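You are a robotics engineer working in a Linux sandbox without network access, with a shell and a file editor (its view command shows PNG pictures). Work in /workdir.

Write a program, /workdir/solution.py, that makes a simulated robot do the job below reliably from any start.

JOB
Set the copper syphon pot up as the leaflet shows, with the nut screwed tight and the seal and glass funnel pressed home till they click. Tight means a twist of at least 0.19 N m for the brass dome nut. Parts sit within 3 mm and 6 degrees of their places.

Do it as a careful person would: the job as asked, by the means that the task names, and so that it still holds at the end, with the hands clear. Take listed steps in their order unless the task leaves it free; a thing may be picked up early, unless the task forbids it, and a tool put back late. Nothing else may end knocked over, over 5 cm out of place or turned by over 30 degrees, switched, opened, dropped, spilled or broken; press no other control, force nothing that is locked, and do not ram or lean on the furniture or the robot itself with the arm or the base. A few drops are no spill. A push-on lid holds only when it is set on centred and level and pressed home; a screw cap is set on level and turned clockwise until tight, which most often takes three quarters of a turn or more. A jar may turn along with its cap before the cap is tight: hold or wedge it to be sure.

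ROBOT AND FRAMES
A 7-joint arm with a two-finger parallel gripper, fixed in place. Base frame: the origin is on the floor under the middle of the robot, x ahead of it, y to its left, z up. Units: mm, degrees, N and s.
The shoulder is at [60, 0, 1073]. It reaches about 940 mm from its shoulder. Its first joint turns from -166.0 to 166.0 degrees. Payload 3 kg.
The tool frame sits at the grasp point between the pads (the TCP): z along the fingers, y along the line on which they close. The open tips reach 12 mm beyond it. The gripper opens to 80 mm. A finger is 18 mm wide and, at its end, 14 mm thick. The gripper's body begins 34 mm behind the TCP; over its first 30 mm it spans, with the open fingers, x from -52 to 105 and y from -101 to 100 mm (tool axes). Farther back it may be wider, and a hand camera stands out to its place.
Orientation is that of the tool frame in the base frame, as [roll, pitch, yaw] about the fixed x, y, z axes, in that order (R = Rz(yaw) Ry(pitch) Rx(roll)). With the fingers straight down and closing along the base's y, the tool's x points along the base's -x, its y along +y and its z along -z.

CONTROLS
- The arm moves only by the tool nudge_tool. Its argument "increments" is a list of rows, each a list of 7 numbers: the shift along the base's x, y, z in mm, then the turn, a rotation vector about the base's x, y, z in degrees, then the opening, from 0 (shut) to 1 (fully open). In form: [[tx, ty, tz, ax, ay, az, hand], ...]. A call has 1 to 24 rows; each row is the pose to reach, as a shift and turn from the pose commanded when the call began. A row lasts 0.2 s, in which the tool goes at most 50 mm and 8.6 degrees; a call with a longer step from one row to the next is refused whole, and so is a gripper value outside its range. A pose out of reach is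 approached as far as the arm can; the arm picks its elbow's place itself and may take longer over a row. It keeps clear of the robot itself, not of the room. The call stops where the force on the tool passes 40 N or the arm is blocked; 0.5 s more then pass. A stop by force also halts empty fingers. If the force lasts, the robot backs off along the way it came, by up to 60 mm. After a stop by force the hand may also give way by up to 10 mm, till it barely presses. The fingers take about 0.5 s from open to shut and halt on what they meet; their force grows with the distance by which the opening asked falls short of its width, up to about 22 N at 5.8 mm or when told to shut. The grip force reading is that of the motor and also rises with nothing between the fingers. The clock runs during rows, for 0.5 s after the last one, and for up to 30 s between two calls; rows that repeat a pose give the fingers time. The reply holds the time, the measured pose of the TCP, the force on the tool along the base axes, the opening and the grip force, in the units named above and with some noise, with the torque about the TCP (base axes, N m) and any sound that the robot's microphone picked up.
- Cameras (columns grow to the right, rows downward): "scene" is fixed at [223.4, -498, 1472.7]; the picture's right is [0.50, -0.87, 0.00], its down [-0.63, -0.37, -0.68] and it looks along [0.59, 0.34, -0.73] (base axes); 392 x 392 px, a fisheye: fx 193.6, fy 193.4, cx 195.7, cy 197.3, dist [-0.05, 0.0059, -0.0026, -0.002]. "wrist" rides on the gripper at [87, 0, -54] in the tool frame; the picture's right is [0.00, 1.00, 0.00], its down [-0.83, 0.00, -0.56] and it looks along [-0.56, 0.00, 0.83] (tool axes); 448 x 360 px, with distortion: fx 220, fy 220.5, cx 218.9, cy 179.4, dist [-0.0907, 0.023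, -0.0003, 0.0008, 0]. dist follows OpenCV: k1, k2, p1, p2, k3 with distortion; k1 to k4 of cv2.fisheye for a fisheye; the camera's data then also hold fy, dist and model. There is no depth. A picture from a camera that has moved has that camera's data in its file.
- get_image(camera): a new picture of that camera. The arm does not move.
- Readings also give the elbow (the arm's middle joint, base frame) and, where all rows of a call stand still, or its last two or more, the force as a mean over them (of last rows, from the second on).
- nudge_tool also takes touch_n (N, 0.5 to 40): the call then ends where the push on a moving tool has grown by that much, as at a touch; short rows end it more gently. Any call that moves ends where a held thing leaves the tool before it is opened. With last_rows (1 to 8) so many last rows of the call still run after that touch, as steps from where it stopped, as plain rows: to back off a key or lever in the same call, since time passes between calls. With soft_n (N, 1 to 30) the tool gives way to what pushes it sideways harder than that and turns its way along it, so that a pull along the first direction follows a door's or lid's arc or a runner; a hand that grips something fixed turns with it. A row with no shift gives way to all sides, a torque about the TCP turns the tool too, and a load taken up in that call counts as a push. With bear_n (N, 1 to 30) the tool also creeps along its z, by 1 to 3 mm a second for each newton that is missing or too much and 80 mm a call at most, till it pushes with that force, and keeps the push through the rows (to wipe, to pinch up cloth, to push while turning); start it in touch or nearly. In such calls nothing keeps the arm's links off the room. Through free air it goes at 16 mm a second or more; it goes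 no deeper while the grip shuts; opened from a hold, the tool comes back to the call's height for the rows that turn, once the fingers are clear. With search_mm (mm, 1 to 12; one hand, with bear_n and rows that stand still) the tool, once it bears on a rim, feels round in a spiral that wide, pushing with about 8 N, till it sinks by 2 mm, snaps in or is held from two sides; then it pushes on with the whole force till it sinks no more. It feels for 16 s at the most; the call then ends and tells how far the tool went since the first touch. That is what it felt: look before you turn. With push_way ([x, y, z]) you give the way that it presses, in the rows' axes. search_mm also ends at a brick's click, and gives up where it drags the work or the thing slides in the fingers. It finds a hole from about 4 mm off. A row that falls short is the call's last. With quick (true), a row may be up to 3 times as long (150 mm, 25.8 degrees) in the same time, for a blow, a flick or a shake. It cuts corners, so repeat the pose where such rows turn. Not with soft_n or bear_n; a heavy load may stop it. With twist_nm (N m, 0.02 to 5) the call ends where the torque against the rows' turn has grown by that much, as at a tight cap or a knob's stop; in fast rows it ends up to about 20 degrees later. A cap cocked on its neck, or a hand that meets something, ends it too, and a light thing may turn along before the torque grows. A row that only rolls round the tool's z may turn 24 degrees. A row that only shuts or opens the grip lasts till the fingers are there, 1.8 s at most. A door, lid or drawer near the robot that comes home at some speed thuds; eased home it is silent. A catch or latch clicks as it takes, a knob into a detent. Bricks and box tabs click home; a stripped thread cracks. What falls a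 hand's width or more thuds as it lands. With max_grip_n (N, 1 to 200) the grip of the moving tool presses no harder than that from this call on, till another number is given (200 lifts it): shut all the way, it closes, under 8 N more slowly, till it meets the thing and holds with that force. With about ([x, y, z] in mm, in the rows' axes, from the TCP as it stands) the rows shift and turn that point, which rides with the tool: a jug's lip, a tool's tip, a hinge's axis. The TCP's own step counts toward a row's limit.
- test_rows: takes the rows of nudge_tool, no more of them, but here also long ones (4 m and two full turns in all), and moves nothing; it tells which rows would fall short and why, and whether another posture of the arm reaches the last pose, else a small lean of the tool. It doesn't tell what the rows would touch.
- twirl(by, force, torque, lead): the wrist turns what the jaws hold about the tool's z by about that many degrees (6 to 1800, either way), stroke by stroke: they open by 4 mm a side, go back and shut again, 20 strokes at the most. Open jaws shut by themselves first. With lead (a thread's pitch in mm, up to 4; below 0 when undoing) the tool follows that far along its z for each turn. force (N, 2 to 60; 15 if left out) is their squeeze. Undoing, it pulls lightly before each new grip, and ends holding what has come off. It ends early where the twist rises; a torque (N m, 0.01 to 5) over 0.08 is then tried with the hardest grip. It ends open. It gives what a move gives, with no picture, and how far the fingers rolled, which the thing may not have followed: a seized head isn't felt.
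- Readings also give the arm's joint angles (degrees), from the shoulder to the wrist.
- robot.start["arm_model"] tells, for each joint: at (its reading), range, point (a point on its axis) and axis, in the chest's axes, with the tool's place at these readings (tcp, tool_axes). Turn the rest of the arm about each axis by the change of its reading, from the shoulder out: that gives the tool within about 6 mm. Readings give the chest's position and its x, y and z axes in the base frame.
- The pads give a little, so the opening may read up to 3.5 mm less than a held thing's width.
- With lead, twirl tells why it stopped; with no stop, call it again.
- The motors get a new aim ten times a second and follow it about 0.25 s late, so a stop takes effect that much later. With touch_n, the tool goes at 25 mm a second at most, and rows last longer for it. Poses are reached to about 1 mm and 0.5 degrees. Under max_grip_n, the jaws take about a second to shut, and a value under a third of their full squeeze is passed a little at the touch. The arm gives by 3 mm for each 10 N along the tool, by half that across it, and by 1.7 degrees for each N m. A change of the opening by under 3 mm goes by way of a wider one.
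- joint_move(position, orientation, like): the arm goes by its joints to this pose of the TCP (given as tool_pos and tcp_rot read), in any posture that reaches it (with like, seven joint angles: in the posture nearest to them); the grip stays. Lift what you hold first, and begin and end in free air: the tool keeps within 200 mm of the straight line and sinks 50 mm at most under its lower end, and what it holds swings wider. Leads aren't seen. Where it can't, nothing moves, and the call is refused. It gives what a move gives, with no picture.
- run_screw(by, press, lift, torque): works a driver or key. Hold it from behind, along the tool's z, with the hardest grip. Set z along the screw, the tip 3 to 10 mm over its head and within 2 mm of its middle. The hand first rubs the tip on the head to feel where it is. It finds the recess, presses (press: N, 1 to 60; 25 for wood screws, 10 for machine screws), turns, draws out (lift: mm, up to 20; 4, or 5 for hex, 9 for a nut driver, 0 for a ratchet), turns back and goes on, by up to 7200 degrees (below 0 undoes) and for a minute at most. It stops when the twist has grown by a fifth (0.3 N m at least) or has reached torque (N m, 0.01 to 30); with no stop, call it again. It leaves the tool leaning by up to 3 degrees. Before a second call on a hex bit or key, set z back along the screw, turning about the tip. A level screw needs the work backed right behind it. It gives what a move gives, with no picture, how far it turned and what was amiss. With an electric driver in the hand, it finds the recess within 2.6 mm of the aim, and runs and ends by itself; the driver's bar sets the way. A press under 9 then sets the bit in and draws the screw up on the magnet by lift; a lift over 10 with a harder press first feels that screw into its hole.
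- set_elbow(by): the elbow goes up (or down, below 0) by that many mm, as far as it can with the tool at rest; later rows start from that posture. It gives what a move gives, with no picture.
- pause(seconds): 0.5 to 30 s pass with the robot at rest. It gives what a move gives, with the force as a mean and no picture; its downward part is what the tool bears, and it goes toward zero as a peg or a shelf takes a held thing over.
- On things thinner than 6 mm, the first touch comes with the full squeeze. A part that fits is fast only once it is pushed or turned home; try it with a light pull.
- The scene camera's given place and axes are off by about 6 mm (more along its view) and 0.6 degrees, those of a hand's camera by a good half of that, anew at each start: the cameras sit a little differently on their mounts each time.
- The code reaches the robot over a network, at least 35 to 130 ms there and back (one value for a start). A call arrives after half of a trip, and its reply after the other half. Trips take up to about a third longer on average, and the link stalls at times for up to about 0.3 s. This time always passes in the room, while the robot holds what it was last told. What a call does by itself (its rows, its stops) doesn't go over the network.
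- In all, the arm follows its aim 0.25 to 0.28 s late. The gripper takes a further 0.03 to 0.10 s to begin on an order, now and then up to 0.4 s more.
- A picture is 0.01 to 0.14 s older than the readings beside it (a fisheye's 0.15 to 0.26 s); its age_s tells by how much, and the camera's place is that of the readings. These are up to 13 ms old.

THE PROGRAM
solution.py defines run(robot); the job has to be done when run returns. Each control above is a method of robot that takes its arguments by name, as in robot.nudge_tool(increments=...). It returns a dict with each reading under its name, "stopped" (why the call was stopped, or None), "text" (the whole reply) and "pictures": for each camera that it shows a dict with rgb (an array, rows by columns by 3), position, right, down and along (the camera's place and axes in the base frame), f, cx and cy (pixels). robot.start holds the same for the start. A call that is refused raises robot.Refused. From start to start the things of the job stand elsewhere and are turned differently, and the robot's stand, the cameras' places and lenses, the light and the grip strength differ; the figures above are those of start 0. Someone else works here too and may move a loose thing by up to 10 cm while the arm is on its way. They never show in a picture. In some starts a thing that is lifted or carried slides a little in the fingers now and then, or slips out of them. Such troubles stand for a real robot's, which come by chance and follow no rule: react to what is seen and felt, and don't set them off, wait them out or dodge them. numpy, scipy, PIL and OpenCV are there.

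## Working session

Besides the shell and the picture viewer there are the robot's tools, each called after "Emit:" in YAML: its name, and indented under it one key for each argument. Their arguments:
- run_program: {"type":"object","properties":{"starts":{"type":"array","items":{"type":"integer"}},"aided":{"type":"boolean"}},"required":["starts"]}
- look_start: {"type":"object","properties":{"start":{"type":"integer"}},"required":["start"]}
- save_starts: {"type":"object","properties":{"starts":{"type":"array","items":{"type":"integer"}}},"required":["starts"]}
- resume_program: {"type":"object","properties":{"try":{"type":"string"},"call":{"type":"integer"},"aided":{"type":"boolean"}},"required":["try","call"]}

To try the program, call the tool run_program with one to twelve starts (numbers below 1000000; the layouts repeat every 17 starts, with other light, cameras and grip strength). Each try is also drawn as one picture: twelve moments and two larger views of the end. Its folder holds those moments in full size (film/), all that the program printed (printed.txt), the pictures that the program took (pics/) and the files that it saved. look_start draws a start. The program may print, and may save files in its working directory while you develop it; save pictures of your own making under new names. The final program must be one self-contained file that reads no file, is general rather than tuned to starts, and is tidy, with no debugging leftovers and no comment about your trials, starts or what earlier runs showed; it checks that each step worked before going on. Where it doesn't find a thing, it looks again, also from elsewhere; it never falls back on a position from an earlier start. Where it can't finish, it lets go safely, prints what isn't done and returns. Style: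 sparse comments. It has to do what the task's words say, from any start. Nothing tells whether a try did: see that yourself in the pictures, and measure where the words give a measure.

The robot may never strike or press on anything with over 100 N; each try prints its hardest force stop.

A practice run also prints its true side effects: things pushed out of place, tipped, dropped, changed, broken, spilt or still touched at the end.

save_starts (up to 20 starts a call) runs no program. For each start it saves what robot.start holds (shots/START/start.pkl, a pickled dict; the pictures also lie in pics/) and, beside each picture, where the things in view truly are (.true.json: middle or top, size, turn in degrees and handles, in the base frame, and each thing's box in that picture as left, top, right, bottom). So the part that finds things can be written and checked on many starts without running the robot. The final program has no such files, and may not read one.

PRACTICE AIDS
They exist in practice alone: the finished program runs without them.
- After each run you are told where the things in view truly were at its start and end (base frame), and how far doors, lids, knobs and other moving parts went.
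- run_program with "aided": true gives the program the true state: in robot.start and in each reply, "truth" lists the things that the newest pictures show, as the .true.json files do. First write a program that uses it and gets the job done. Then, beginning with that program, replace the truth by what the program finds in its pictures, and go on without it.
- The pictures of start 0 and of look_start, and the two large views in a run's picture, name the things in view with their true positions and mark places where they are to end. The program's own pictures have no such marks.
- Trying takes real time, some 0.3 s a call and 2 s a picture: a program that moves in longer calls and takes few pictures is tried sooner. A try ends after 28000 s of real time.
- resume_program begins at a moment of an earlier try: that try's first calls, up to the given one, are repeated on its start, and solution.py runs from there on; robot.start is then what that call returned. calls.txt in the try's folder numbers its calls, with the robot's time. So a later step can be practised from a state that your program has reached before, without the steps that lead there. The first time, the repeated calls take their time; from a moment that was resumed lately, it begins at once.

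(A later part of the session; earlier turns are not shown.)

```bash
cd /workdir && ls && wc -l src/* && ls runs | tail -5
```

```text
__pycache__
dev
pics
runs
shots
solution.py
src
start0
tmp
  256 src/10_geometry.py
   58 src/20_parts.py
  181 src/30_vision.py
   54 src/35_calibration.py
  115 src/40_body.py
  113 src/50_arm.py
  136 src/60_bench.py
  225 src/65_scout.py
  165 src/70_job.py
  353 src/80_run.py
 1656 total
037_start61
037_start62
037_start63
037_start64
037_start65
```

```bash
cd /workdir && cat src/80_run.py
```

```text
# ---------------------------------------------------------------- the job

TIGHT, PITCH = 0.19, 1.25  # the nut: N m, and mm a turn
PRESSED = ("seal", "funnel")
PEGGED = ("filter", "stirrer")  # Drawn askew, they would lift the board.
GENTLY = (2, 0.7)  # N and mm a row: a hard touch on the funnel would lever it out of its seal


class Job(Planner):
    def __init__(self, robot):
        super().__init__(robot)
        self.done, self.way_out = [], []
        self.grip = self.origin = self.lost_at = None

    def pick(self, step):
        arm, name = self.arm, step.name
        for _ in range(5):
            _, self.grip, stops = self.plan(step)
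            if stops is None:
                raise Trouble("there is no room to take hold")
            arm.opening, before = self.grip.wide, self.places[name]
            self.travel(*stops)
            if not self.check(name, [arm.look()]):
                self.seek(name)
            elif apart(before, self.places[name])[0] < 4:
                break
        else:
            raise Trouble("it does not stay in its place")
        grip = self.grip
        ready, grasp, *away = self.pick_stops(step, grip, facing(stops[1]))
        arm.settle(ready)
        self.way_out = [ready]
        if arm.feel(backed(grasp, 3), 4, 5):
            raise Trouble("the open hand met something")
        arm.settle(grasp)
        if grip.play:  # The first squeeze turns a flat part square to the pads.
            arm.grip(0)
            arm.grip(grip.wide)
        arm.grip(0)
        if abs(arm.width - grip.width + 0.7) > 3:
            raise Trouble("the fingers did not close on it")
        self.hold = self.expected_hold(step, grip, arm.tool)
        self.hold[1, 3] = self.expected_hold(step, grip, grasp)[1, 3]
        self.held, self.origin, arm.holding = name, self.places.pop(name), True
        view = arm.look()
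        self.hold = inv(view.tool) @ self.fit_level(name, view.tool @ self.hold, [view], 0.7, 1)[0]
        if name in PEGGED and arm.feel(raised(grasp, 20), 2, 3):
            arm.go(grasp)
            self.set_free(self.origin)
            self.way_out = [ready]
            raise Trouble("it jams in the board")
        self.way_out = []
        arm.go(*away, step=12)

    def set_down(self, step):
        arm = self.arm
        stops = self.plan_set_down(step, self.grip, self.origin, self.hold)[1]
        if stops is None:
            raise Trouble("there is no room to stand it up")
        self.travel(*stops)
        arm.settle(raised(stops[1], 18), 1)
        self.way_out = stops[:1]
        arm.feel(raised(stops[1], -1), 2.5)
        self.let_go(arm.tool @ self.hold)
        if not self.inspect(step.name, self.places[step.name]):
            self.seek(step.name)

    def fetch(self, step):
        """Gets the part into the hand; if it has fallen over or is hemmed in, it is first stood up in the open."""
        for _ in range(5):
            if not self.held:
                self.pick(step)
            if self.grip in step.grips:
                return
            self.set_down(step)
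        raise Trouble("it will not stand up")

    def measure_hold(self, view):
        """Follows a part that has slid or swung between the pads."""
        T = view.tool @ self.hold
        options = dict(R=turn(z=facing(view.tool)), pivot=apply(inv(self.hold), (0, 0, self.grip.back)))
        share = self.fit(self.held, T, [view], (0.1, 0.1, 0.1), (0.1, 0.1, 0.1), reaches=(1.5, 1.5), **options)[1]
        for shift, turns in (((0.05, 0.15, 3), (0, 0, 0)), ((0.3, 0.3, 3), (0.7, 4, 1))):
            fits = [self.fit(self.held, raised(T, -slide), [view], shift, turns, reaches=(6, 4, 3, 2, 1.5), **options)
                    for slide in (0, 4, 8)]
            best, best_share = max(fits, key=lambda option: option[1])
            if best_share > max(1.13 * share + 0.02, 0.25):
                self.hold, share = inv(view.tool) @ best, best_share

    def carry_along(self, before):
        """The stand is loose on the table, and what is built on it goes along."""
        for name in self.done:
            self.places[name] = self.places["stand"] @ inv(before) @ self.places[name]

    def follow(self, name, view):
        """Measures a part of the pot anew, and tells how well it shows."""
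        before = self.places[name]
        after, share = self.fit_level(name, before, [view], 1, 0.7, reaches=(5, 3, 2, 1.5))
        if share > SURE:
            self.places[name] = after
            if name == "stand":
                self.carry_along(before)
        return share

    def line_up(self, step, spin):
        view = self.arm.look()
        self.measure_hold(view)
        if max(self.follow(name, view) for name in dict.fromkeys(("stand", step.onto))) < 0.2:
            raise Trouble("the stand is not where it was")
        return self.place_stops(step, self.hold, spin)[:-1]

    def shortfall(self, step):
        """How far the held part is above its seat."""
        return (self.arm.tool @ self.hold)[2, 3] - self.seat(step)[2, 3]

    def place(self, step):
        arm = self.arm
        stops = self.plan_place(step, self.grip, self.hold)[1]
        if stops is None:
            raise Trouble("there is no room to set it in")
        spin = heading((inv(self.seat(step)) @ stops[-2] @ self.hold)[:3, 0])
        self.travel(*stops)
        *above, home = self.line_up(step, spin)
        self.way_out = above[::-1]
        mouth = min(step.rise, step.entry + 7)
        if len(above) > 1 or step.rise - mouth > 15:
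            arm.settle(above[0], 0.8)
            if arm.feel(above[-1], 4, 5) or arm.feel(raised(home, mouth), 3, 5):
                raise Trouble("it met something on the way in")
            home = self.line_up(step, spin)[-1]
        arm.settle(raised(home, mouth))
        arm.feel(raised(home, -8), *(GENTLY if step.onto == "funnel" else (3, 2)))
        {"nut": self.screw, "seal": self.press, "funnel": self.press}.get(step.name, self.rest)(step)
        self.release(step)

    def reach_depth(self, step, depth):
        arm = self.arm
        if self.shortfall(step) > depth - 1:
            self.measure_hold(arm.look())
        if step.onto == "funnel":
            above = raised(arm.tool, 3)
            for shift in ((-1.5, 0, 0), (1.5, 0, 0), (0, 1.5, 0), (0, -1.5, 0), (-3, 0, 0), (3, 0, 0)):
                if self.shortfall(step) > depth:
                    arm.go(raised(arm.tool, 3), step=2)
                    arm.settle(shifted(above, turn(z=facing(above)) @ shift))
                    arm.feel(raised(arm.tool, -self.shortfall(step) - 5), *GENTLY)
        else:
            if self.shortfall(step) > depth - 0.7:
                arm.bear(3)
            if self.shortfall(step) > depth:
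                arm.bear(6, search_mm=3)
            if self.shortfall(step) > depth:
                arm.feel(raised(arm.tool, -self.shortfall(step) - 5), 3)
        if self.shortfall(step) > depth:
            raise Trouble("it does not go in")

    def rest(self, step):
        self.reach_depth(step, 2)
        if step.onto == "funnel":
            self.click_home()
        if step.name == "globe":  # It has some play in the fork, and belongs over the flame.
            miss = (self.places["burner"] - self.arm.tool @ self.hold)[:3, 3] * [1, 1, 0]
            self.arm.nudge([shifted(self.arm.tool, miss * min(0.5, 1.2 / norm(miss)))] * 2)

    def press(self, step):
        self.reach_depth(step, 9)
        self.click_home(step.name)

    def click_home(self, *more):
        """Presses till the seal and the funnel have clicked, giving way to what holds the part askew."""
        arm, wanted = self.arm, len({*PRESSED} & {*self.done, *more})
        for force in (5, 5, 5, 7, 7, 7, 10, 10, 13):
            if arm.clicks >= wanted:
                return
            arm.bear(force)
            if arm.clicks < wanted:
                twist = np.array(arm.reply["moment"]) * [1, 1, 0]
                foot = (arm.tool @ self.hold)[:3, 3] + UP * {"seal": 11, "funnel": 98}.get(self.held, 0)
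                move = np.r_[np.clip(arm.force[:2] / 3, -0.5, 0.5), 0, np.clip(8 * twist, -0.8, 0.8)]
                arm.nudge([raised(moved(arm.tool, move, foot), force / 4)] * 2)
        if arm.clicks < wanted:
            raise Trouble("it does not click home")

    def screw(self, step):
        arm = self.arm
        self.reach_depth(step, 8.7)
        arm.bear(5)
        arm.roll(-np.clip(arm.chain.range[6, 1] - 20 - arm.joints[6], 0, 120), 8, bear_n=6)
        arm.ease()
        self.set_free(self.seat(step))
        self.tighten(step)

    def tighten(self, step):
        arm, seated, twist = self.arm, apply(self.seat(step), self.grip.point), 0
        for _ in range(4):
            arm.call("twirl", by=1000, force=20, torque=0.22, lead=PITCH)
            arm.opening = self.grip.wide
            if arm.stopped:
                break
            arm.settle(pose((*seated[:2], max(arm.tool[2, 3], seated[2] + 2)), arm.tool[:3, :3]))
        before = self.places["stand"]
        for _ in range(4):
            self.clasp(step)
            for _ in range(3):  # The jaws open in mid-turn: a hand that stops shut springs back and loosens the nut.
                if apart(before, self.places["stand"])[1] < 3:
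                    arm.roll(-100, 5, opening=self.grip.wide)
                    self.clasp(step)
            for _ in range(10):
                arm.roll(-3, 2)
                twist = max(twist, arm.reply["moment"][2])
                if twist > TIGHT + 0.015:
                    return
        if twist < 0.7 * TIGHT:
            raise Trouble("it does not get tight")
        if twist < TIGHT:
            print(f"nut: the pads slip on it at {twist:.2f} N m, so no more could be measured")

    def clasp(self, step):
        """Takes the nut dead centre; off centre, the hand would crank the stand round."""
        arm = self.arm
        if arm.opening < self.grip.wide:
            arm.grip(self.grip.wide)
        R = aim(facing(arm.tool) + arm.joints[6] + 30)
        arm.go(pose(apply(self.seat(step), self.grip.point), R))
        if self.follow("stand", arm.look()) < SURE:
            raise Trouble("the stand is not where it was")
        arm.settle(pose(apply(self.seat(step), self.grip.point), R), 0.7)
        arm.grip(0)
        if abs(arm.width - self.grip.width) > 3.5:
            raise Trouble("it is not on the post")
        if norm(arm.force[:2]) > 1.5:
            arm.nudge([shifted(arm.tool, arm.force * [0.4, 0.4, 0])] * 2)

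    def set_free(self, place):
        self.places[self.held], self.held, self.way_out, self.arm.holding = place, None, [], False

    def let_go(self, place):
        arm = self.arm
        arm.ease()
        if self.held:
            self.set_free(place)
        arm.grip(min(80, self.grip.width + 8))
        arm.go(backed(arm.tool, 55), step=15)

    def sits(self, step, views):
        resting = self.seat(step) @ step.droop
        place = self.settle_on(step.name, [resting], views, 1.5)
        good = place is not None and apart(place, resting)[0] < 3 and apart(place, resting)[1] < 6
        self.places[step.name] = place @ inv(step.droop) if good else self.seat(step)
        return good

    def release(self, step):
        self.let_go(self.seat(step))
        view = self.arm.look()
        self.follow("stand", view)
        if step.name == "nut":
            level = self.places["stand"] @ pose((*POST, 190))
            self.places["fork arm"] = self.fit("fork arm", level, [view], (0.3, 0.3, 0), (0, 0, 2), pivot=np.zeros(3))[0]
        if not self.sits(step, [view]) and step.name not in ("nut", *PRESSED):
            self.lost_at = self.seat(step)
            raise Trouble("it does not sit in its place")

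    def put_back(self, step):
        arm, home = self.arm, self.origin @ inv(self.hold)
        lifted = raised(home, step.lift)
        self.travel(*[backed(lifted, 70)] * self.grip.level, lifted, home, backed(home, 55))
        arm.go(lifted, step=12)
        arm.settle(lifted)
        arm.feel(raised(home, -8), 3)
        self.let_go(self.origin)

    def back_out(self):
        arm, way = self.arm, self.way_out
        if self.held and not arm.holding:
            self.lost_at = arm.tool @ self.hold
            self.set_free(self.origin)
        if self.grip and not self.held:
            arm.grip(max(arm.opening, self.grip.wide))
        self.way_out = []
        if way:
            arm.go(*way, step=12)

    def regroup(self, step, afresh):
        """Gets clear and looks again; tells whether the part turns out to be in its place."""
        name = step.name
        self.back_out()
        if self.held and afresh:
            self.put_back(step)
        before = self.places["stand"]
        self.seek("stand")
        self.carry_along(before)
        if self.held:
            return False
        seat, last = self.seat(step), self.places[name] if self.lost_at is None else self.lost_at
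        if norm((last - seat)[:2, 3]) < 30:
            views = self.seek(name, seat[:3, 3], [seat @ step.droop, raised(seat, 7)])
        else:
            views = self.seek(name, last[:3, 3])
        self.lost_at = None
        if apart(self.places[name], seat)[0] > 12:
            return False
        if name == "nut":
            self.places[name] = seat
            *stops, _ = self.pick_stops(step, self.grip, heading(seat[:2, 3]))
            self.travel(*stops)
            self.arm.go(raised(stops[1], 5), step=12)
            self.tighten(step)
            self.release(step)
            return True
        if name in PRESSED:
            return self.arm.clicks > PRESSED.index(name)
        return self.places[name][2, 3] < seat[2, 3] + 5 and self.sits(step, views)

    def do(self, step):
        for attempt in range(6):
            try:
                if not (attempt and self.regroup(step, afresh=attempt == 3)):
                    self.fetch(step)
                    self.place(step)
                self.done.append(step.name)
                return
            except (Trouble, Slipped) as trouble:
                print(f"{step.name}: {trouble}")
        raise Failure(f"the {step.name} would not go in its place")

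    def withdraw(self):
        """Leaves nothing in the hand, and the hand clear of the work."""
        arm = self.arm
        self.back_out()
        if self.held:
            self.put_back(STEPS[len(self.done)])
        for T in self.bench.perches(arm.tool, arm.joints, self.load()):
            way = self.bench.route(arm.tool, arm.joints, [T], self.load())
            if way:
                return arm.go(*way)


def run(robot):
    job = Job(robot)
    try:
        job.survey()
        for step in STEPS:
            job.do(step)
        print("The syphon pot is set up.")
    except Failure as failure:
        print(f"Stopped: {failure}. Not done: {', '.join(step.name for step in STEPS[len(job.done):])}.")
    for _ in range(3):
        try:
            return job.withdraw()
        except Failure as failure:
            print(f"Withdrawing: {failure}")
```

```bash
cd /workdir && cat src/50_arm.py src/70_job.py; cat dev/log.py; cat dev/sum.py
```

```text
# ---------------------------------------------------------------- moving the arm

class Failure(Exception):
    """The job cannot go on."""


class Trouble(Failure):
    """A step did not go as it should, and may be tried again."""


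class Slipped(Failure):
    """The hand lost what it held."""


class Arm:
    def __init__(self, robot):
        self.robot, self.chain = robot, Chain(robot.start)
        self.holding, self.clicks = False, 0
        self.note(robot.start)
        self.opening = self.width
        camera = robot.start["pictures"]["wrist"]
        axes = Rotation.from_matrix(np.array([camera["right"], camera["down"], camera["along"]]).T)
        self.mount = inv(self.tool) @ pose(camera["position"], axes.as_matrix())

    def note(self, reply):
        self.reply, self.stopped = reply, reply["stopped"] or ""
        self.tool = pose(reply["tool_pos"], Rotation.from_euler("xyz", reply["tcp_rot"], degrees=True).as_matrix())
        self.width, self.joints = reply["width"], np.array(reply["joint angles"])
        self.force = np.array(reply.get("mean force", reply["wrist_force"]))
        sounds = str(reply.get("heard"))
        self.clicks += sounds.count("snap") + sounds.count("click") - sounds.count("pop")
        if self.holding and (self.width < 1.5 or "left the tool" in self.stopped):
            self.holding = False
            raise Slipped("it slipped out of the fingers")

    def call(self, control, **arguments):
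        try:
            self.note(getattr(self.robot, control)(**arguments))
        except self.robot.Refused as refusal:
            raise Trouble(f"the robot refused a move: {refusal}") from refusal

    def rows(self, poses):
        hand = float(np.clip(self.opening / 80, 0, 1))
        return [[*(T[:3, 3] - self.tool[:3, 3]).tolist(), *rotvec(T[:3, :3] @ self.tool[:3, :3].T).tolist(), hand]
                for T in poses]

    def nudge(self, poses, **options):
        self.call("nudge_tool", increments=self.rows(poses), **options)

    def go(self, *stops, step=45.0, **options):
        poses = [T for A, B in zip((self.tool, *stops), stops) for T in stride(A, B, step, 7.5, eased=True)]
        for k in range(0, len(poses), 22):
            self.nudge(poses[k:k + 22], **options)
            if self.stopped:
                raise Trouble("the arm was stopped: " + self.stopped)
        distance, angle = apart(self.tool, stops[-1])
        if distance > 8 or angle > 4:
            raise Trouble("the arm fell short")

    def swing(self, q):
        """Changes posture in short legs, so that the hand's way is known."""
        for leg in np.linspace(self.joints, q, int(abs(q - self.joints).max() / 50) + 2)[1:]:
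            T = self.chain.forward(leg)[0]
            angles = Rotation.from_matrix(T[:3, :3]).as_euler("xyz", degrees=True)
            self.call("joint_move", position=T[:3, 3].tolist(), orientation=angles.tolist(), like=leg.tolist())

    def settle(self, T, within=0.45):
        for _ in range(4):
            miss = T[:3, 3] - self.tool[:3, 3]
            if norm(miss[:2]) < within and abs(miss[2]) < 1.5 * within and apart(T, self.tool)[1] < 0.4:
                break
            goal = shifted(T, -miss * min(0.4, 0.35 / max(norm(miss), 0.1)))  # Small moves overshoot.
            self.nudge(stride(self.tool, goal, 5, 2) + [goal])

    def feel(self, T, force, step=2.0):
        """Moves toward T till something pushes back; tells whether it did."""
        while norm(T[:3, 3] - self.tool[:3, 3]) > 1.5:
            poses = stride(self.tool, T, step)
            self.nudge(poses[:24], touch_n=force)
            if self.stopped or len(poses) <= 24:
                break
        return bool(self.stopped)

    def bear(self, force, **options):
        self.nudge([self.tool] * 8, bear_n=force, push_way=[0, 0, -1], **options)

    def ease(self):
        for _ in range(5):
            if self.force[2] < 1.5:
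                break
            self.nudge([raised(self.tool, self.force[2] / 3)] * 3)

    def roll(self, degrees, count, opening=None, **options):
        """Turns about the upright; the last row may set a new opening."""
        rows = self.rows([pose(self.tool[:3, 3], turn(z=degrees * (k + 1) / count) @ self.tool[:3, :3]) for k in range(count)])
        if opening:
            self.opening, rows[-1][6] = opening, opening / 80
        self.call("nudge_tool", increments=rows, **options)

    def grip(self, opening, **options):
        self.opening = opening
        self.nudge([self.tool] * 3, **options)

    def weigh(self):
        self.call("pause", seconds=0.8)
        return self.force

    def look(self):
        self.weigh()
        picture = self.robot.get_image(camera="wrist")["pictures"]["wrist"]
        return View(picture, self.tool, self.width, self.mount)


# ---------------------------------------------------------------- the steps

class Grip:
    """A way to hold a part: where, how wide it is there, the hand's lean and, unless it is round, the hand's yaws."""

    def __init__(self, point, width, lean, back=0.0, yaws=None, play=0):
        self.point, self.width, self.lean, self.back, self.yaws, self.play = point, width, lean, back, yaws, play
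        self.level = lean <= -55
        self.wide = min(80, width + (10 if self.level else 18))


def grips(height, width, *leans, **options):
    return [Grip((0, 0, height), width, lean, **options) for lean in leans]


class Step:
    """One panel of the leaflet: a part is drawn `lift` upward and lowered by `rise` onto a point of another part."""

    def __init__(self, name, onto, seat, lift, rise, entry, ways, droop=np.eye(4)):
        self.name, self.onto, self.seat, self.grips = name, onto, seat, ways
        self.lift, self.rise, self.entry, self.droop = lift, rise, entry, droop


FORK_DROOP = moved(np.eye(4), (0, 0, 0, 0, 16, 0), np.array([12.8, 0, 0]))  # till the nut holds it level
STEPS = [
    Step("burner", "stand", (*HEARTH, 13), 40, 25, 6, grips(24, 56, 15, 22)),
    Step("wick holder", "burner", (0, 0, 24), 22, 30, 13, grips(29, 22, -60, -65, -55, back=4)),
    Step("snuffer", "wick holder", (0, 0, 24), 40, 30, 15, grips(17, 20, 10, 20)),
    Step("windscreen", "burner", (0, 0, 24), 40, 68, 8, grips(46, 56.8, 15, 22)),
    Step("fork arm", "stand", (*POST, 190), 45, 38, 19,
         [Grip((20.2, 0, 12.8), 68.3, 0, yaws=(90, -90)), Grip((30, 0, 12.8), 18, 0, yaws=(0, 180))], FORK_DROOP),
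    Step("nut", "stand", (*POST, 199), 45, 30, 10, grips(15, 25.6, 0)),
    Step("globe", "fork arm", (76, 0, -91), 60, 12.5, 7, grips(116, 56, 15, 22, 30)),
    Step("seal", "globe", (0, 0, 101), 40, 30, 10, grips(24.7, 42, 0)),
    Step("funnel", "seal", (0, 0, -78), 115, 118, 98, grips(200, 72, 22, 30)),
    Step("filter", "funnel", (0, 0, 105), 45, 125, 10, grips(96.5, 13, 12)),
    Step("lid", "funnel", (0, 0, 203), 40, 25, 5, grips(29, 16, 12, 20)),
    Step("stirrer", "stand", (*TUBE, 18), 40, 60, 42, grips(120, 4, 40, 50, 60, back=8, yaws=(0, 180), play=45)),
]
ASKEW = 25  # A part that leans more is stood up before it is used.
SIDEWAYS = {"globe": 90, "stirrer": 60}


class Planner(Scout):
    """Chooses how to take hold of a part and how to bring it home."""

    def rate(self, step, grip, stops, width, spent=0):
        strain = max(self.arm.chain.stretch(T) for T in stops)
        if strain > 712:
            return -99.0
        room = 18
        for T in (*stops[1:], *(blend(stops[0], stops[1], share) for share in (0, 0.6, 0.8))):
            room = min(room, self.bench.room(T, width, step.name)) if room > 0 else room
        spent += abs(wrap(facing(stops[1]) - heading(stops[1][:2, 3]) - 180 * grip.level))
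        return room - 0.02 * spent - 0.15 * max(0, strain - 690) if room > 0.5 else -99.0

    def pick_stops(self, step, grip, yaw):
        place = self.places[step.name]
        askew = turn(*unit(np.cross(UP, place[:3, 2])) * tilt(place) * (tilt(place) < ASKEW))
        grasp = backed(pose(apply(place, grip.point), askew @ aim(yaw, grip.lean)), grip.back)
        lifted = raised(grasp, step.lift)
        return [backed(grasp, 80), grasp, lifted, backed(lifted, 70)] if grip.level else [backed(grasp, 55), grasp, lifted]

    def plan_pick(self, step, grip):
        place = self.places[step.name]
        outward = heading(place[:2, 3] - self.arm.chain.shoulder[:2])
        if grip.yaws:
            choices = [(heading(place[:3, 0 if tilt(place) < ASKEW else 2]) + yaw + off, 5 * abs(off))
                       for yaw in grip.yaws for off in range(-grip.play, grip.play + 1, 5)]
        else:
            choices = [(outward + off, 0) for off in (range(132, 229, 3) if grip.level else range(-108, 200, 6))]
        options = [(self.pick_stops(step, grip, yaw), spent) for yaw, spent in choices]
        return self.bench.best([(self.rate(step, grip, stops, grip.wide, spent), stops) for stops, spent in options])

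    def seat(self, step):
        return self.places[step.onto] @ pose(step.seat)

    def place_stops(self, step, hold, spin):
        home = self.seat(step) @ pose(R=turn(z=spin)) @ inv(hold)
        stops = [raised(home, step.rise), home, backed(home, 55)]
        if step.name in SIDEWAYS:
            stops.insert(0, shifted(stops[0], SIDEWAYS[step.name] * self.seat(step)[:3, 0]))
        return stops

    def plan_place(self, step, grip, hold):
        spins = {"fork arm": [0], "stirrer": [0, 180]}.get(step.name, range(0, 360, 12))
        options = [self.place_stops(step, hold, spin) for spin in spins]
        return self.bench.best([(self.rate(step, grip, [raised(T, 1) for T in stops], grip.width + 6), stops) for stops in options])

    def expected_hold(self, step, grip, grasp):
        place = self.places[step.name]
        if grip.play:
            place = pose(place[:3, 3], turn(z=facing(grasp)))
        return inv(grasp) @ place

    def plan(self, step):
        """The grip that leaves most room both where the part stands and where it goes."""
        best, place = (-50, None, None), self.places[step.name]
        for grip in step.grips if tilt(place) < ASKEW else ():
            merit, stops = self.plan_pick(step, grip)
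            if merit > best[0]:
                merit = min(merit, self.plan_place(step, grip, self.expected_hold(step, grip, stops[1]))[0])
                best = max(best, (merit, grip, stops), key=lambda option: option[0])
            if best[0] > 7:
                break
        if best[2] is None and step.name in RESTS:
            for grip in self.moving_grips(step) if tilt(place) < ASKEW else self.righting_grips(step):
                merit, stops = self.plan_pick(step, grip)
                if stops and self.plan_set_down(step, grip, place, inv(stops[1]) @ place)[1]:
                    return merit, grip, stops
        return best

    def moving_grips(self, step):
        """Leaning grips, to get a part out of a tight corner."""
        return [Grip(grip.point, grip.width, lean, 4, grip.yaws) for lean in (30, -30, 42, -42, 52, -52) for grip in step.grips]

    def most_upright(self, name, place, hold):
        """How a fallen part is best laid down on the level z = 0: the hand's pose, the part's slant, and what that settles to."""
        shape, now = SHAPES[name], min(RESTS[name], key=lambda rest: abs(rest - tilt(place)))
        hand = pose(R=turn(z=90 - heading(hold[1, :3]))) @ inv(hold)
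        for slant in sorted(range(-180, 181, 4), key=abs) if abs(hold[1, 2]) < 0.3 else ():
            rest = next(rest for rest, most in RESTS[name].items() if abs(slant) <= most)
            T = shape.lying(slant, 0) @ hand
            if rest <= min(now, abs(slant) + 2) and headroom(T) > -2:
                return raised(T, max(0, -headroom(T))), abs(slant), rest
        foot = (*apply(place, shape.middle)[:2], apply(place, shape.hull)[:, 2].min())
        return shifted(place, -np.array(foot)) @ inv(hold), now, now

    def righting_grips(self, step):
        """Grips on a fallen part, first those with which it can be set down most upright, last those that only move it."""
        place, shape, found = self.places[step.name], SHAPES[step.name], []
        r, z = shape.core.outline.a.T
        low, high = z[r > r.max() - 0.3].min(), z[r > r.max() - 0.3].max()
        waist, floor = np.arange(low, high + 0.1, 0.5)[:, None] * UP, apply(place, shape.hull)[:, 2].min()
        head_down = tilt(place) > 172
        for side, lean in itertools.product((0,) if head_down else (0, 180), range(-54, 41, 4)):
            options = []
            for height, back in itertools.product(np.arange(low - 10, high + 10, 2), range(0, 11, 2)):
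                grip = Grip((0, 0, height), 2 * r.max(), lean, back, None if head_down else (side,))
                grasp = self.pick_stops(step, grip, heading(place[:3, 2]) + side)[1]
                hold = inv(grasp) @ place
                on_pad = (abs(apply(hold, waist)[:, [0, 2]] - (0, 3)) < 7.5).all(1).sum() / min(len(waist), 24)
                if on_pad > 0.4 and headroom(grasp) > floor and shape.distance(apply(inv(hold), PALM_SKIN)).min() > 3:
                    _, slant, rest = self.most_upright(step.name, place, hold)
                    options.append((rest + 0.4 * max(slant - rest, 6) - 10 * min(on_pad, 1) + 0.02 * abs(lean), grip))
            found += sorted(options, key=lambda option: option[0])[:1]
        length = np.ptp(apply(place, shape.hull)[:, :2] @ unit(place[:2, 2]))
        by_the_ends = [Grip(shape.middle, length, lean, 4, (90, -90)) for lean in (0, 20, -20) if abs(tilt(place) - 90) < 22]
        return [grip for _, grip in sorted(found, key=lambda option: option[0])] + by_the_ends

    def plan_set_down(self, step, grip, place, hold):
        """A free place on the table, between those where parts have stood."""
        home, _, rest = self.most_upright(step.name, place, hold)
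        options, skin = [], apply(home @ hold, SHAPES[step.name].hull)
        spots = [(a + b) / 2 for a, b in itertools.combinations_with_replacement(self.homes, 2)]
        spots.sort(key=lambda spot: -sum(self.bench.gap(spot + points, [step.name]) for points in (skin + 14 * UP, 60 * UP[None])))
        for spot, spin in itertools.product(spots[:10], range(0, 360, 20)):
            T = pose(spot, turn(z=spin))
            if self.bench.gap(apply(raised(T, 14), skin), [step.name]) > 12:
                stops = [raised(T @ home, 45), T @ home, backed(T @ home, 55)]
                away = abs(wrap(heading((T @ home @ hold)[:3, 2]) - heading(-spot)))  # The next grip comes from its top.
                options.append((self.rate(step, grip, stops, grip.width + 8, 3 * away * (rest > 0)), stops))
        return self.bench.best(options)


# ---- dev logging
import pickle, os, time, traceback
SHOTS, CALLS, TRUTH, LABEL, LOG, FRESH = [], [], {}, [''], [], []
KEY = {'holder': 'wick holder', 'arm': 'fork arm'}
def short(n): n = n.split()[-1]; return KEY.get(n, n)
def L(*a): LOG.append(f'[{len(CALLS)}] ' + ' '.join(str(np.round(x, 1).tolist()) if isinstance(x, np.ndarray) else f'{x:.2f}' if isinstance(x, float) else str(x) for x in a))
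class Spy:
    def __init__(s, robot):
        s._r = robot; s.start = robot.start; s.Refused = robot.Refused; s.last = robot.start; s._truth(robot.start)
    def _truth(s, r):
        if r.get('truth') is not None: FRESH[:] = [short(t['name']) for t in r['truth']]
        for t in r.get('truth') or []: TRUTH[short(t['name'])] = t
    def __getattr__(s, n):
        f = getattr(s._r, n)
        def g(**kw):
            r = f(**kw); s._truth(r)
            if n == 'get_image':
                SHOTS.append(dict(name=LABEL[0], pic=r['pictures'][kw['camera']], p=np.array(s.last['tool_pos']), R=Rotation.from_euler('xyz', s.last['tcp_rot'], degrees=True).as_matrix(), width=s.last['width'], truth=dict(TRUTH), fresh=[t['name'] for t in r.get('truth') or []], call=len(CALLS),
                                  mount=JOB[0].arm.mount, places=dict(JOB[0].places), held=JOB[0].held, hold=JOB[0].hold))
                L('  shot', len(SHOTS) - 1)
            elif 'tool_pos' in r: s.last = r
            CALLS.append((n, LABEL[0], kw, {k: v for k, v in r.items() if k not in ('pictures', 'truth')}))
            opts = {k: v for k, v in kw.items() if k not in ('increments', 'push_way', 'camera', 'seconds')}
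            if r.get('stopped') or r.get('heard') or 'bear_n' in kw or n in ('twirl', 'joint_move'):
                L('  ', n, opts if n != 'joint_move' else '', r['tool_pos'], 'F', r.get('mean force', r['wrist_force']), 'w', r['width'], (r.get('stopped') or '')[:70], r.get('heard') or '', r.get('fingers rolled', ''))
            return r
        return g
JOB = []
def err(name, T):
    if name not in FRESH or T is None: return 'no truth'
    t = TRUTH[name]; d = apply(T, SHAPES[name].middle) - t['centre']
    return f"err {d.round(1).tolist()} tilt {tilt(T):.1f}/{t['tilt']}" + ('' if SHAPES[name].round else f" yaw {heading(T[:3, 0]):.1f}/{t['yaw']}")
def hook(cls, name, after=None, before=None):
    f = getattr(cls, name)
    def g(s, *a, **k):
        if before: before(s, *a, **k)
        r = f(s, *a, **k)
        if after: after(s, r, *a, **k)
        return r
    setattr(cls, name, g)
QS = []
LAST = ['']
_print = print
def print(*a): LAST[0] = str(a[0]); _print(*a)
def qs(): r = ' '.join(f'{q:.2f}' for q in QS[-8:]); QS.clear(); return 'q ' + r
def lab(x):
    def f(s, step, *a, **k): LABEL[0] = step.name + ' ' + x; L('==', LABEL[0], LAST[0] if x == 'REGROUP' else '', 't', s.arm.reply['time_s'])
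    return f
hook(Scout, 'fit', lambda s, r, *a, **k: QS.append(r[1]))
hook(Scout, 'settle_on', lambda s, r, name, *a: L('see', name, err(name, r) if r is not None else 'NONE', qs()))
hook(Scout, 'seek', before=lambda s, n, *g: L('SEEK', n))
def fits(n, r): return '; '.join(f"{q:.2f} t{tilt(T):.0f} h{heading(T[:3, 2]):.0f} " + str((apply(T, SHAPES[n].middle) - TRUTH[n]['centre'] if n in TRUTH else T[:3, 3]).round().astype(int).tolist()).replace(' ', '') for q, T in r[:5])
hook(Scout, 'sightings', lambda s, r, n, v, a, reach, *x, **k: reach > 30 and (L('sight', n, TRUTH.get(n, {}).get('tilt'), fits(n, r)), qs()))
hook(Scout, 'judge', lambda s, r, n, *a: (L('judge', n, TRUTH.get(n, {}).get('tilt'), fits(n, r)), qs()))
hook(Job, 'set_down', before=lab('set_down'))
hook(Scout, 'survey', lambda s, r: L('table', s.bench.table, err('stand', s.places['stand'])))
hook(Job, 'pick', lambda s, r, st: L('picked', s.arm.width, 'lean', s.grip.lean, 'yaw', facing(s.arm.tool), qs()), lab('pick'))
hook(Job, 'place', before=lab('place'))
hook(Job, 'regroup', before=lab('REGROUP'))
hook(Job, 'measure_hold', lambda s, r, v: L('hold', err(s.held, v.tool @ s.hold), s.hold[:3, 3], qs()))
hook(Job, 'follow', lambda s, r, n, v: L('follow', n, err(n, s.places[n]), qs()))
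hook(Arm, 'roll', lambda s, r, d, *a, **k: L('roll', float(d), 'moment', s.reply['moment'][2], 'grip', s.reply['grip_force'], 'q7', s.joints[6], s.tool[:3, 3]))
hook(Job, 'reach_depth', lambda s, r, st, d: L('depth after', s.shortfall(st)), lambda s, st, d: L('depth', s.shortfall(st), 'off', ((s.arm.tool @ s.hold) - s.seat(st))[:2, 3]))
hook(Job, 'release', lambda s, r, st: L('placed', err(st.name, s.places[st.name]), 'off seat', (s.places[st.name] - s.seat(st))[:3, 3], qs(), *([err('fork arm', s.places['fork arm']), 'nutyaw', TRUTH.get('nut', {}).get('yaw')] if st.name == 'nut' else [])), lambda s, st: L('release', s.shortfall(st)))
hook(Job, 'clasp', lambda s, r, st: L('clasp', s.arm.tool[:3, 3], s.arm.force, 'nutyaw', TRUTH.get('nut', {}).get('yaw'), TRUTH.get('stand', {}).get('yaw')))
hook(Job, 'tighten', before=lambda s, st: L('nut yaw before', TRUTH.get('nut', {}).get('yaw')))
hook(Job, '__init__', lambda s, r, robot: JOB.append(s))
_run = run
def run(robot):
    t = time.time()
    try: _run(Spy(robot))
    except Exception: L(traceback.format_exc()); print(traceback.format_exc()[-600:])
    finally:
        L('real', time.time() - t, 'cpu', time.process_time())
        open('log.txt', 'w').write('\n'.join(LOG) + '\n')
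        for x in SHOTS: x['pic'] = dict(x['pic'], rgb=cv2.imencode('.webp', np.asarray(x['pic']['rgb']), [cv2.IMWRITE_WEBP_QUALITY, 101])[1])
        pickle.dump(SHOTS, open('shots.pkl', 'wb')); pickle.dump(CALLS, open('calls.pkl', 'wb'))
"""notable lines of the logs of a run"""
import sys,glob,re,os,numpy as np
for f in sorted(sum((glob.glob(f'/workdir/runs/{r}*/log.txt') for r in sys.argv[1:]),[]),key=lambda f:(f[14:17],int(f.split('start')[1].split('/')[0]))):
    out=[]; cur=''; last=None; shot=''; nut=[]; y0=None; grip=''; srch=[]
    for l in open(f):
        l=l.rstrip().replace('nudge_tool','').replace(', ',' ')
        if ' shot ' in l: shot=l.split()[-1]; continue
        if ' == ' in l: cur=l.split('== ')[1].split(' t ')[0].strip()
        note=any(k in l for k in ('REGROUP','NONE','Traceback','Error','left the tool','pop','crack','thud','passed','blocked'))
        if 'search_mm' in l: srch.append(cur[:3])
        m=re.search(r'err \[([^]]*)\]',l)
        if m and np.hypot(*map(float,m[1].split()[:2]))>float(os.environ.get('E',3)) and 'stirrer' not in l+cur and cur: note=True
        if ' hold ' in l:
            h=np.array(list(map(float,re.findall(r'\[([^]]*)\]',l)[-1].split())))
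            if last is not None and last[0]==cur and np.linalg.norm(h-last[1])>4: note=True; l+=f' SLID {np.linalg.norm(h-last[1]):.1f}'
            last=cur,h
        if ' roll -3.00 ' in l: w=l.split(); nut.append(w[4].replace('0.','.')); grip=w[6]
        if 'nut yaw before' in l and 'None' not in l: y0=float(l.split()[-1])
        if 'nutyaw' in l and 'clasp' not in l and y0 is not None: nut.append(f'd{(float(l.split()[-1])-y0+180)%360-180:.0f}')
        if note: out.append(f'  {cur[:12]} s{shot} '+re.sub(' +',' ',l)[:150])
    print(f.split('/')[3],l.split('] ')[-1][:9],'grip',grip,'nut',*nut,'search',*srch,'|',open(f.replace('log.txt','printed.txt')).read().strip().split('\n')[-1][:70])
    if out: print('\n'.join(out[:int(os.environ.get("N",14))]))
```

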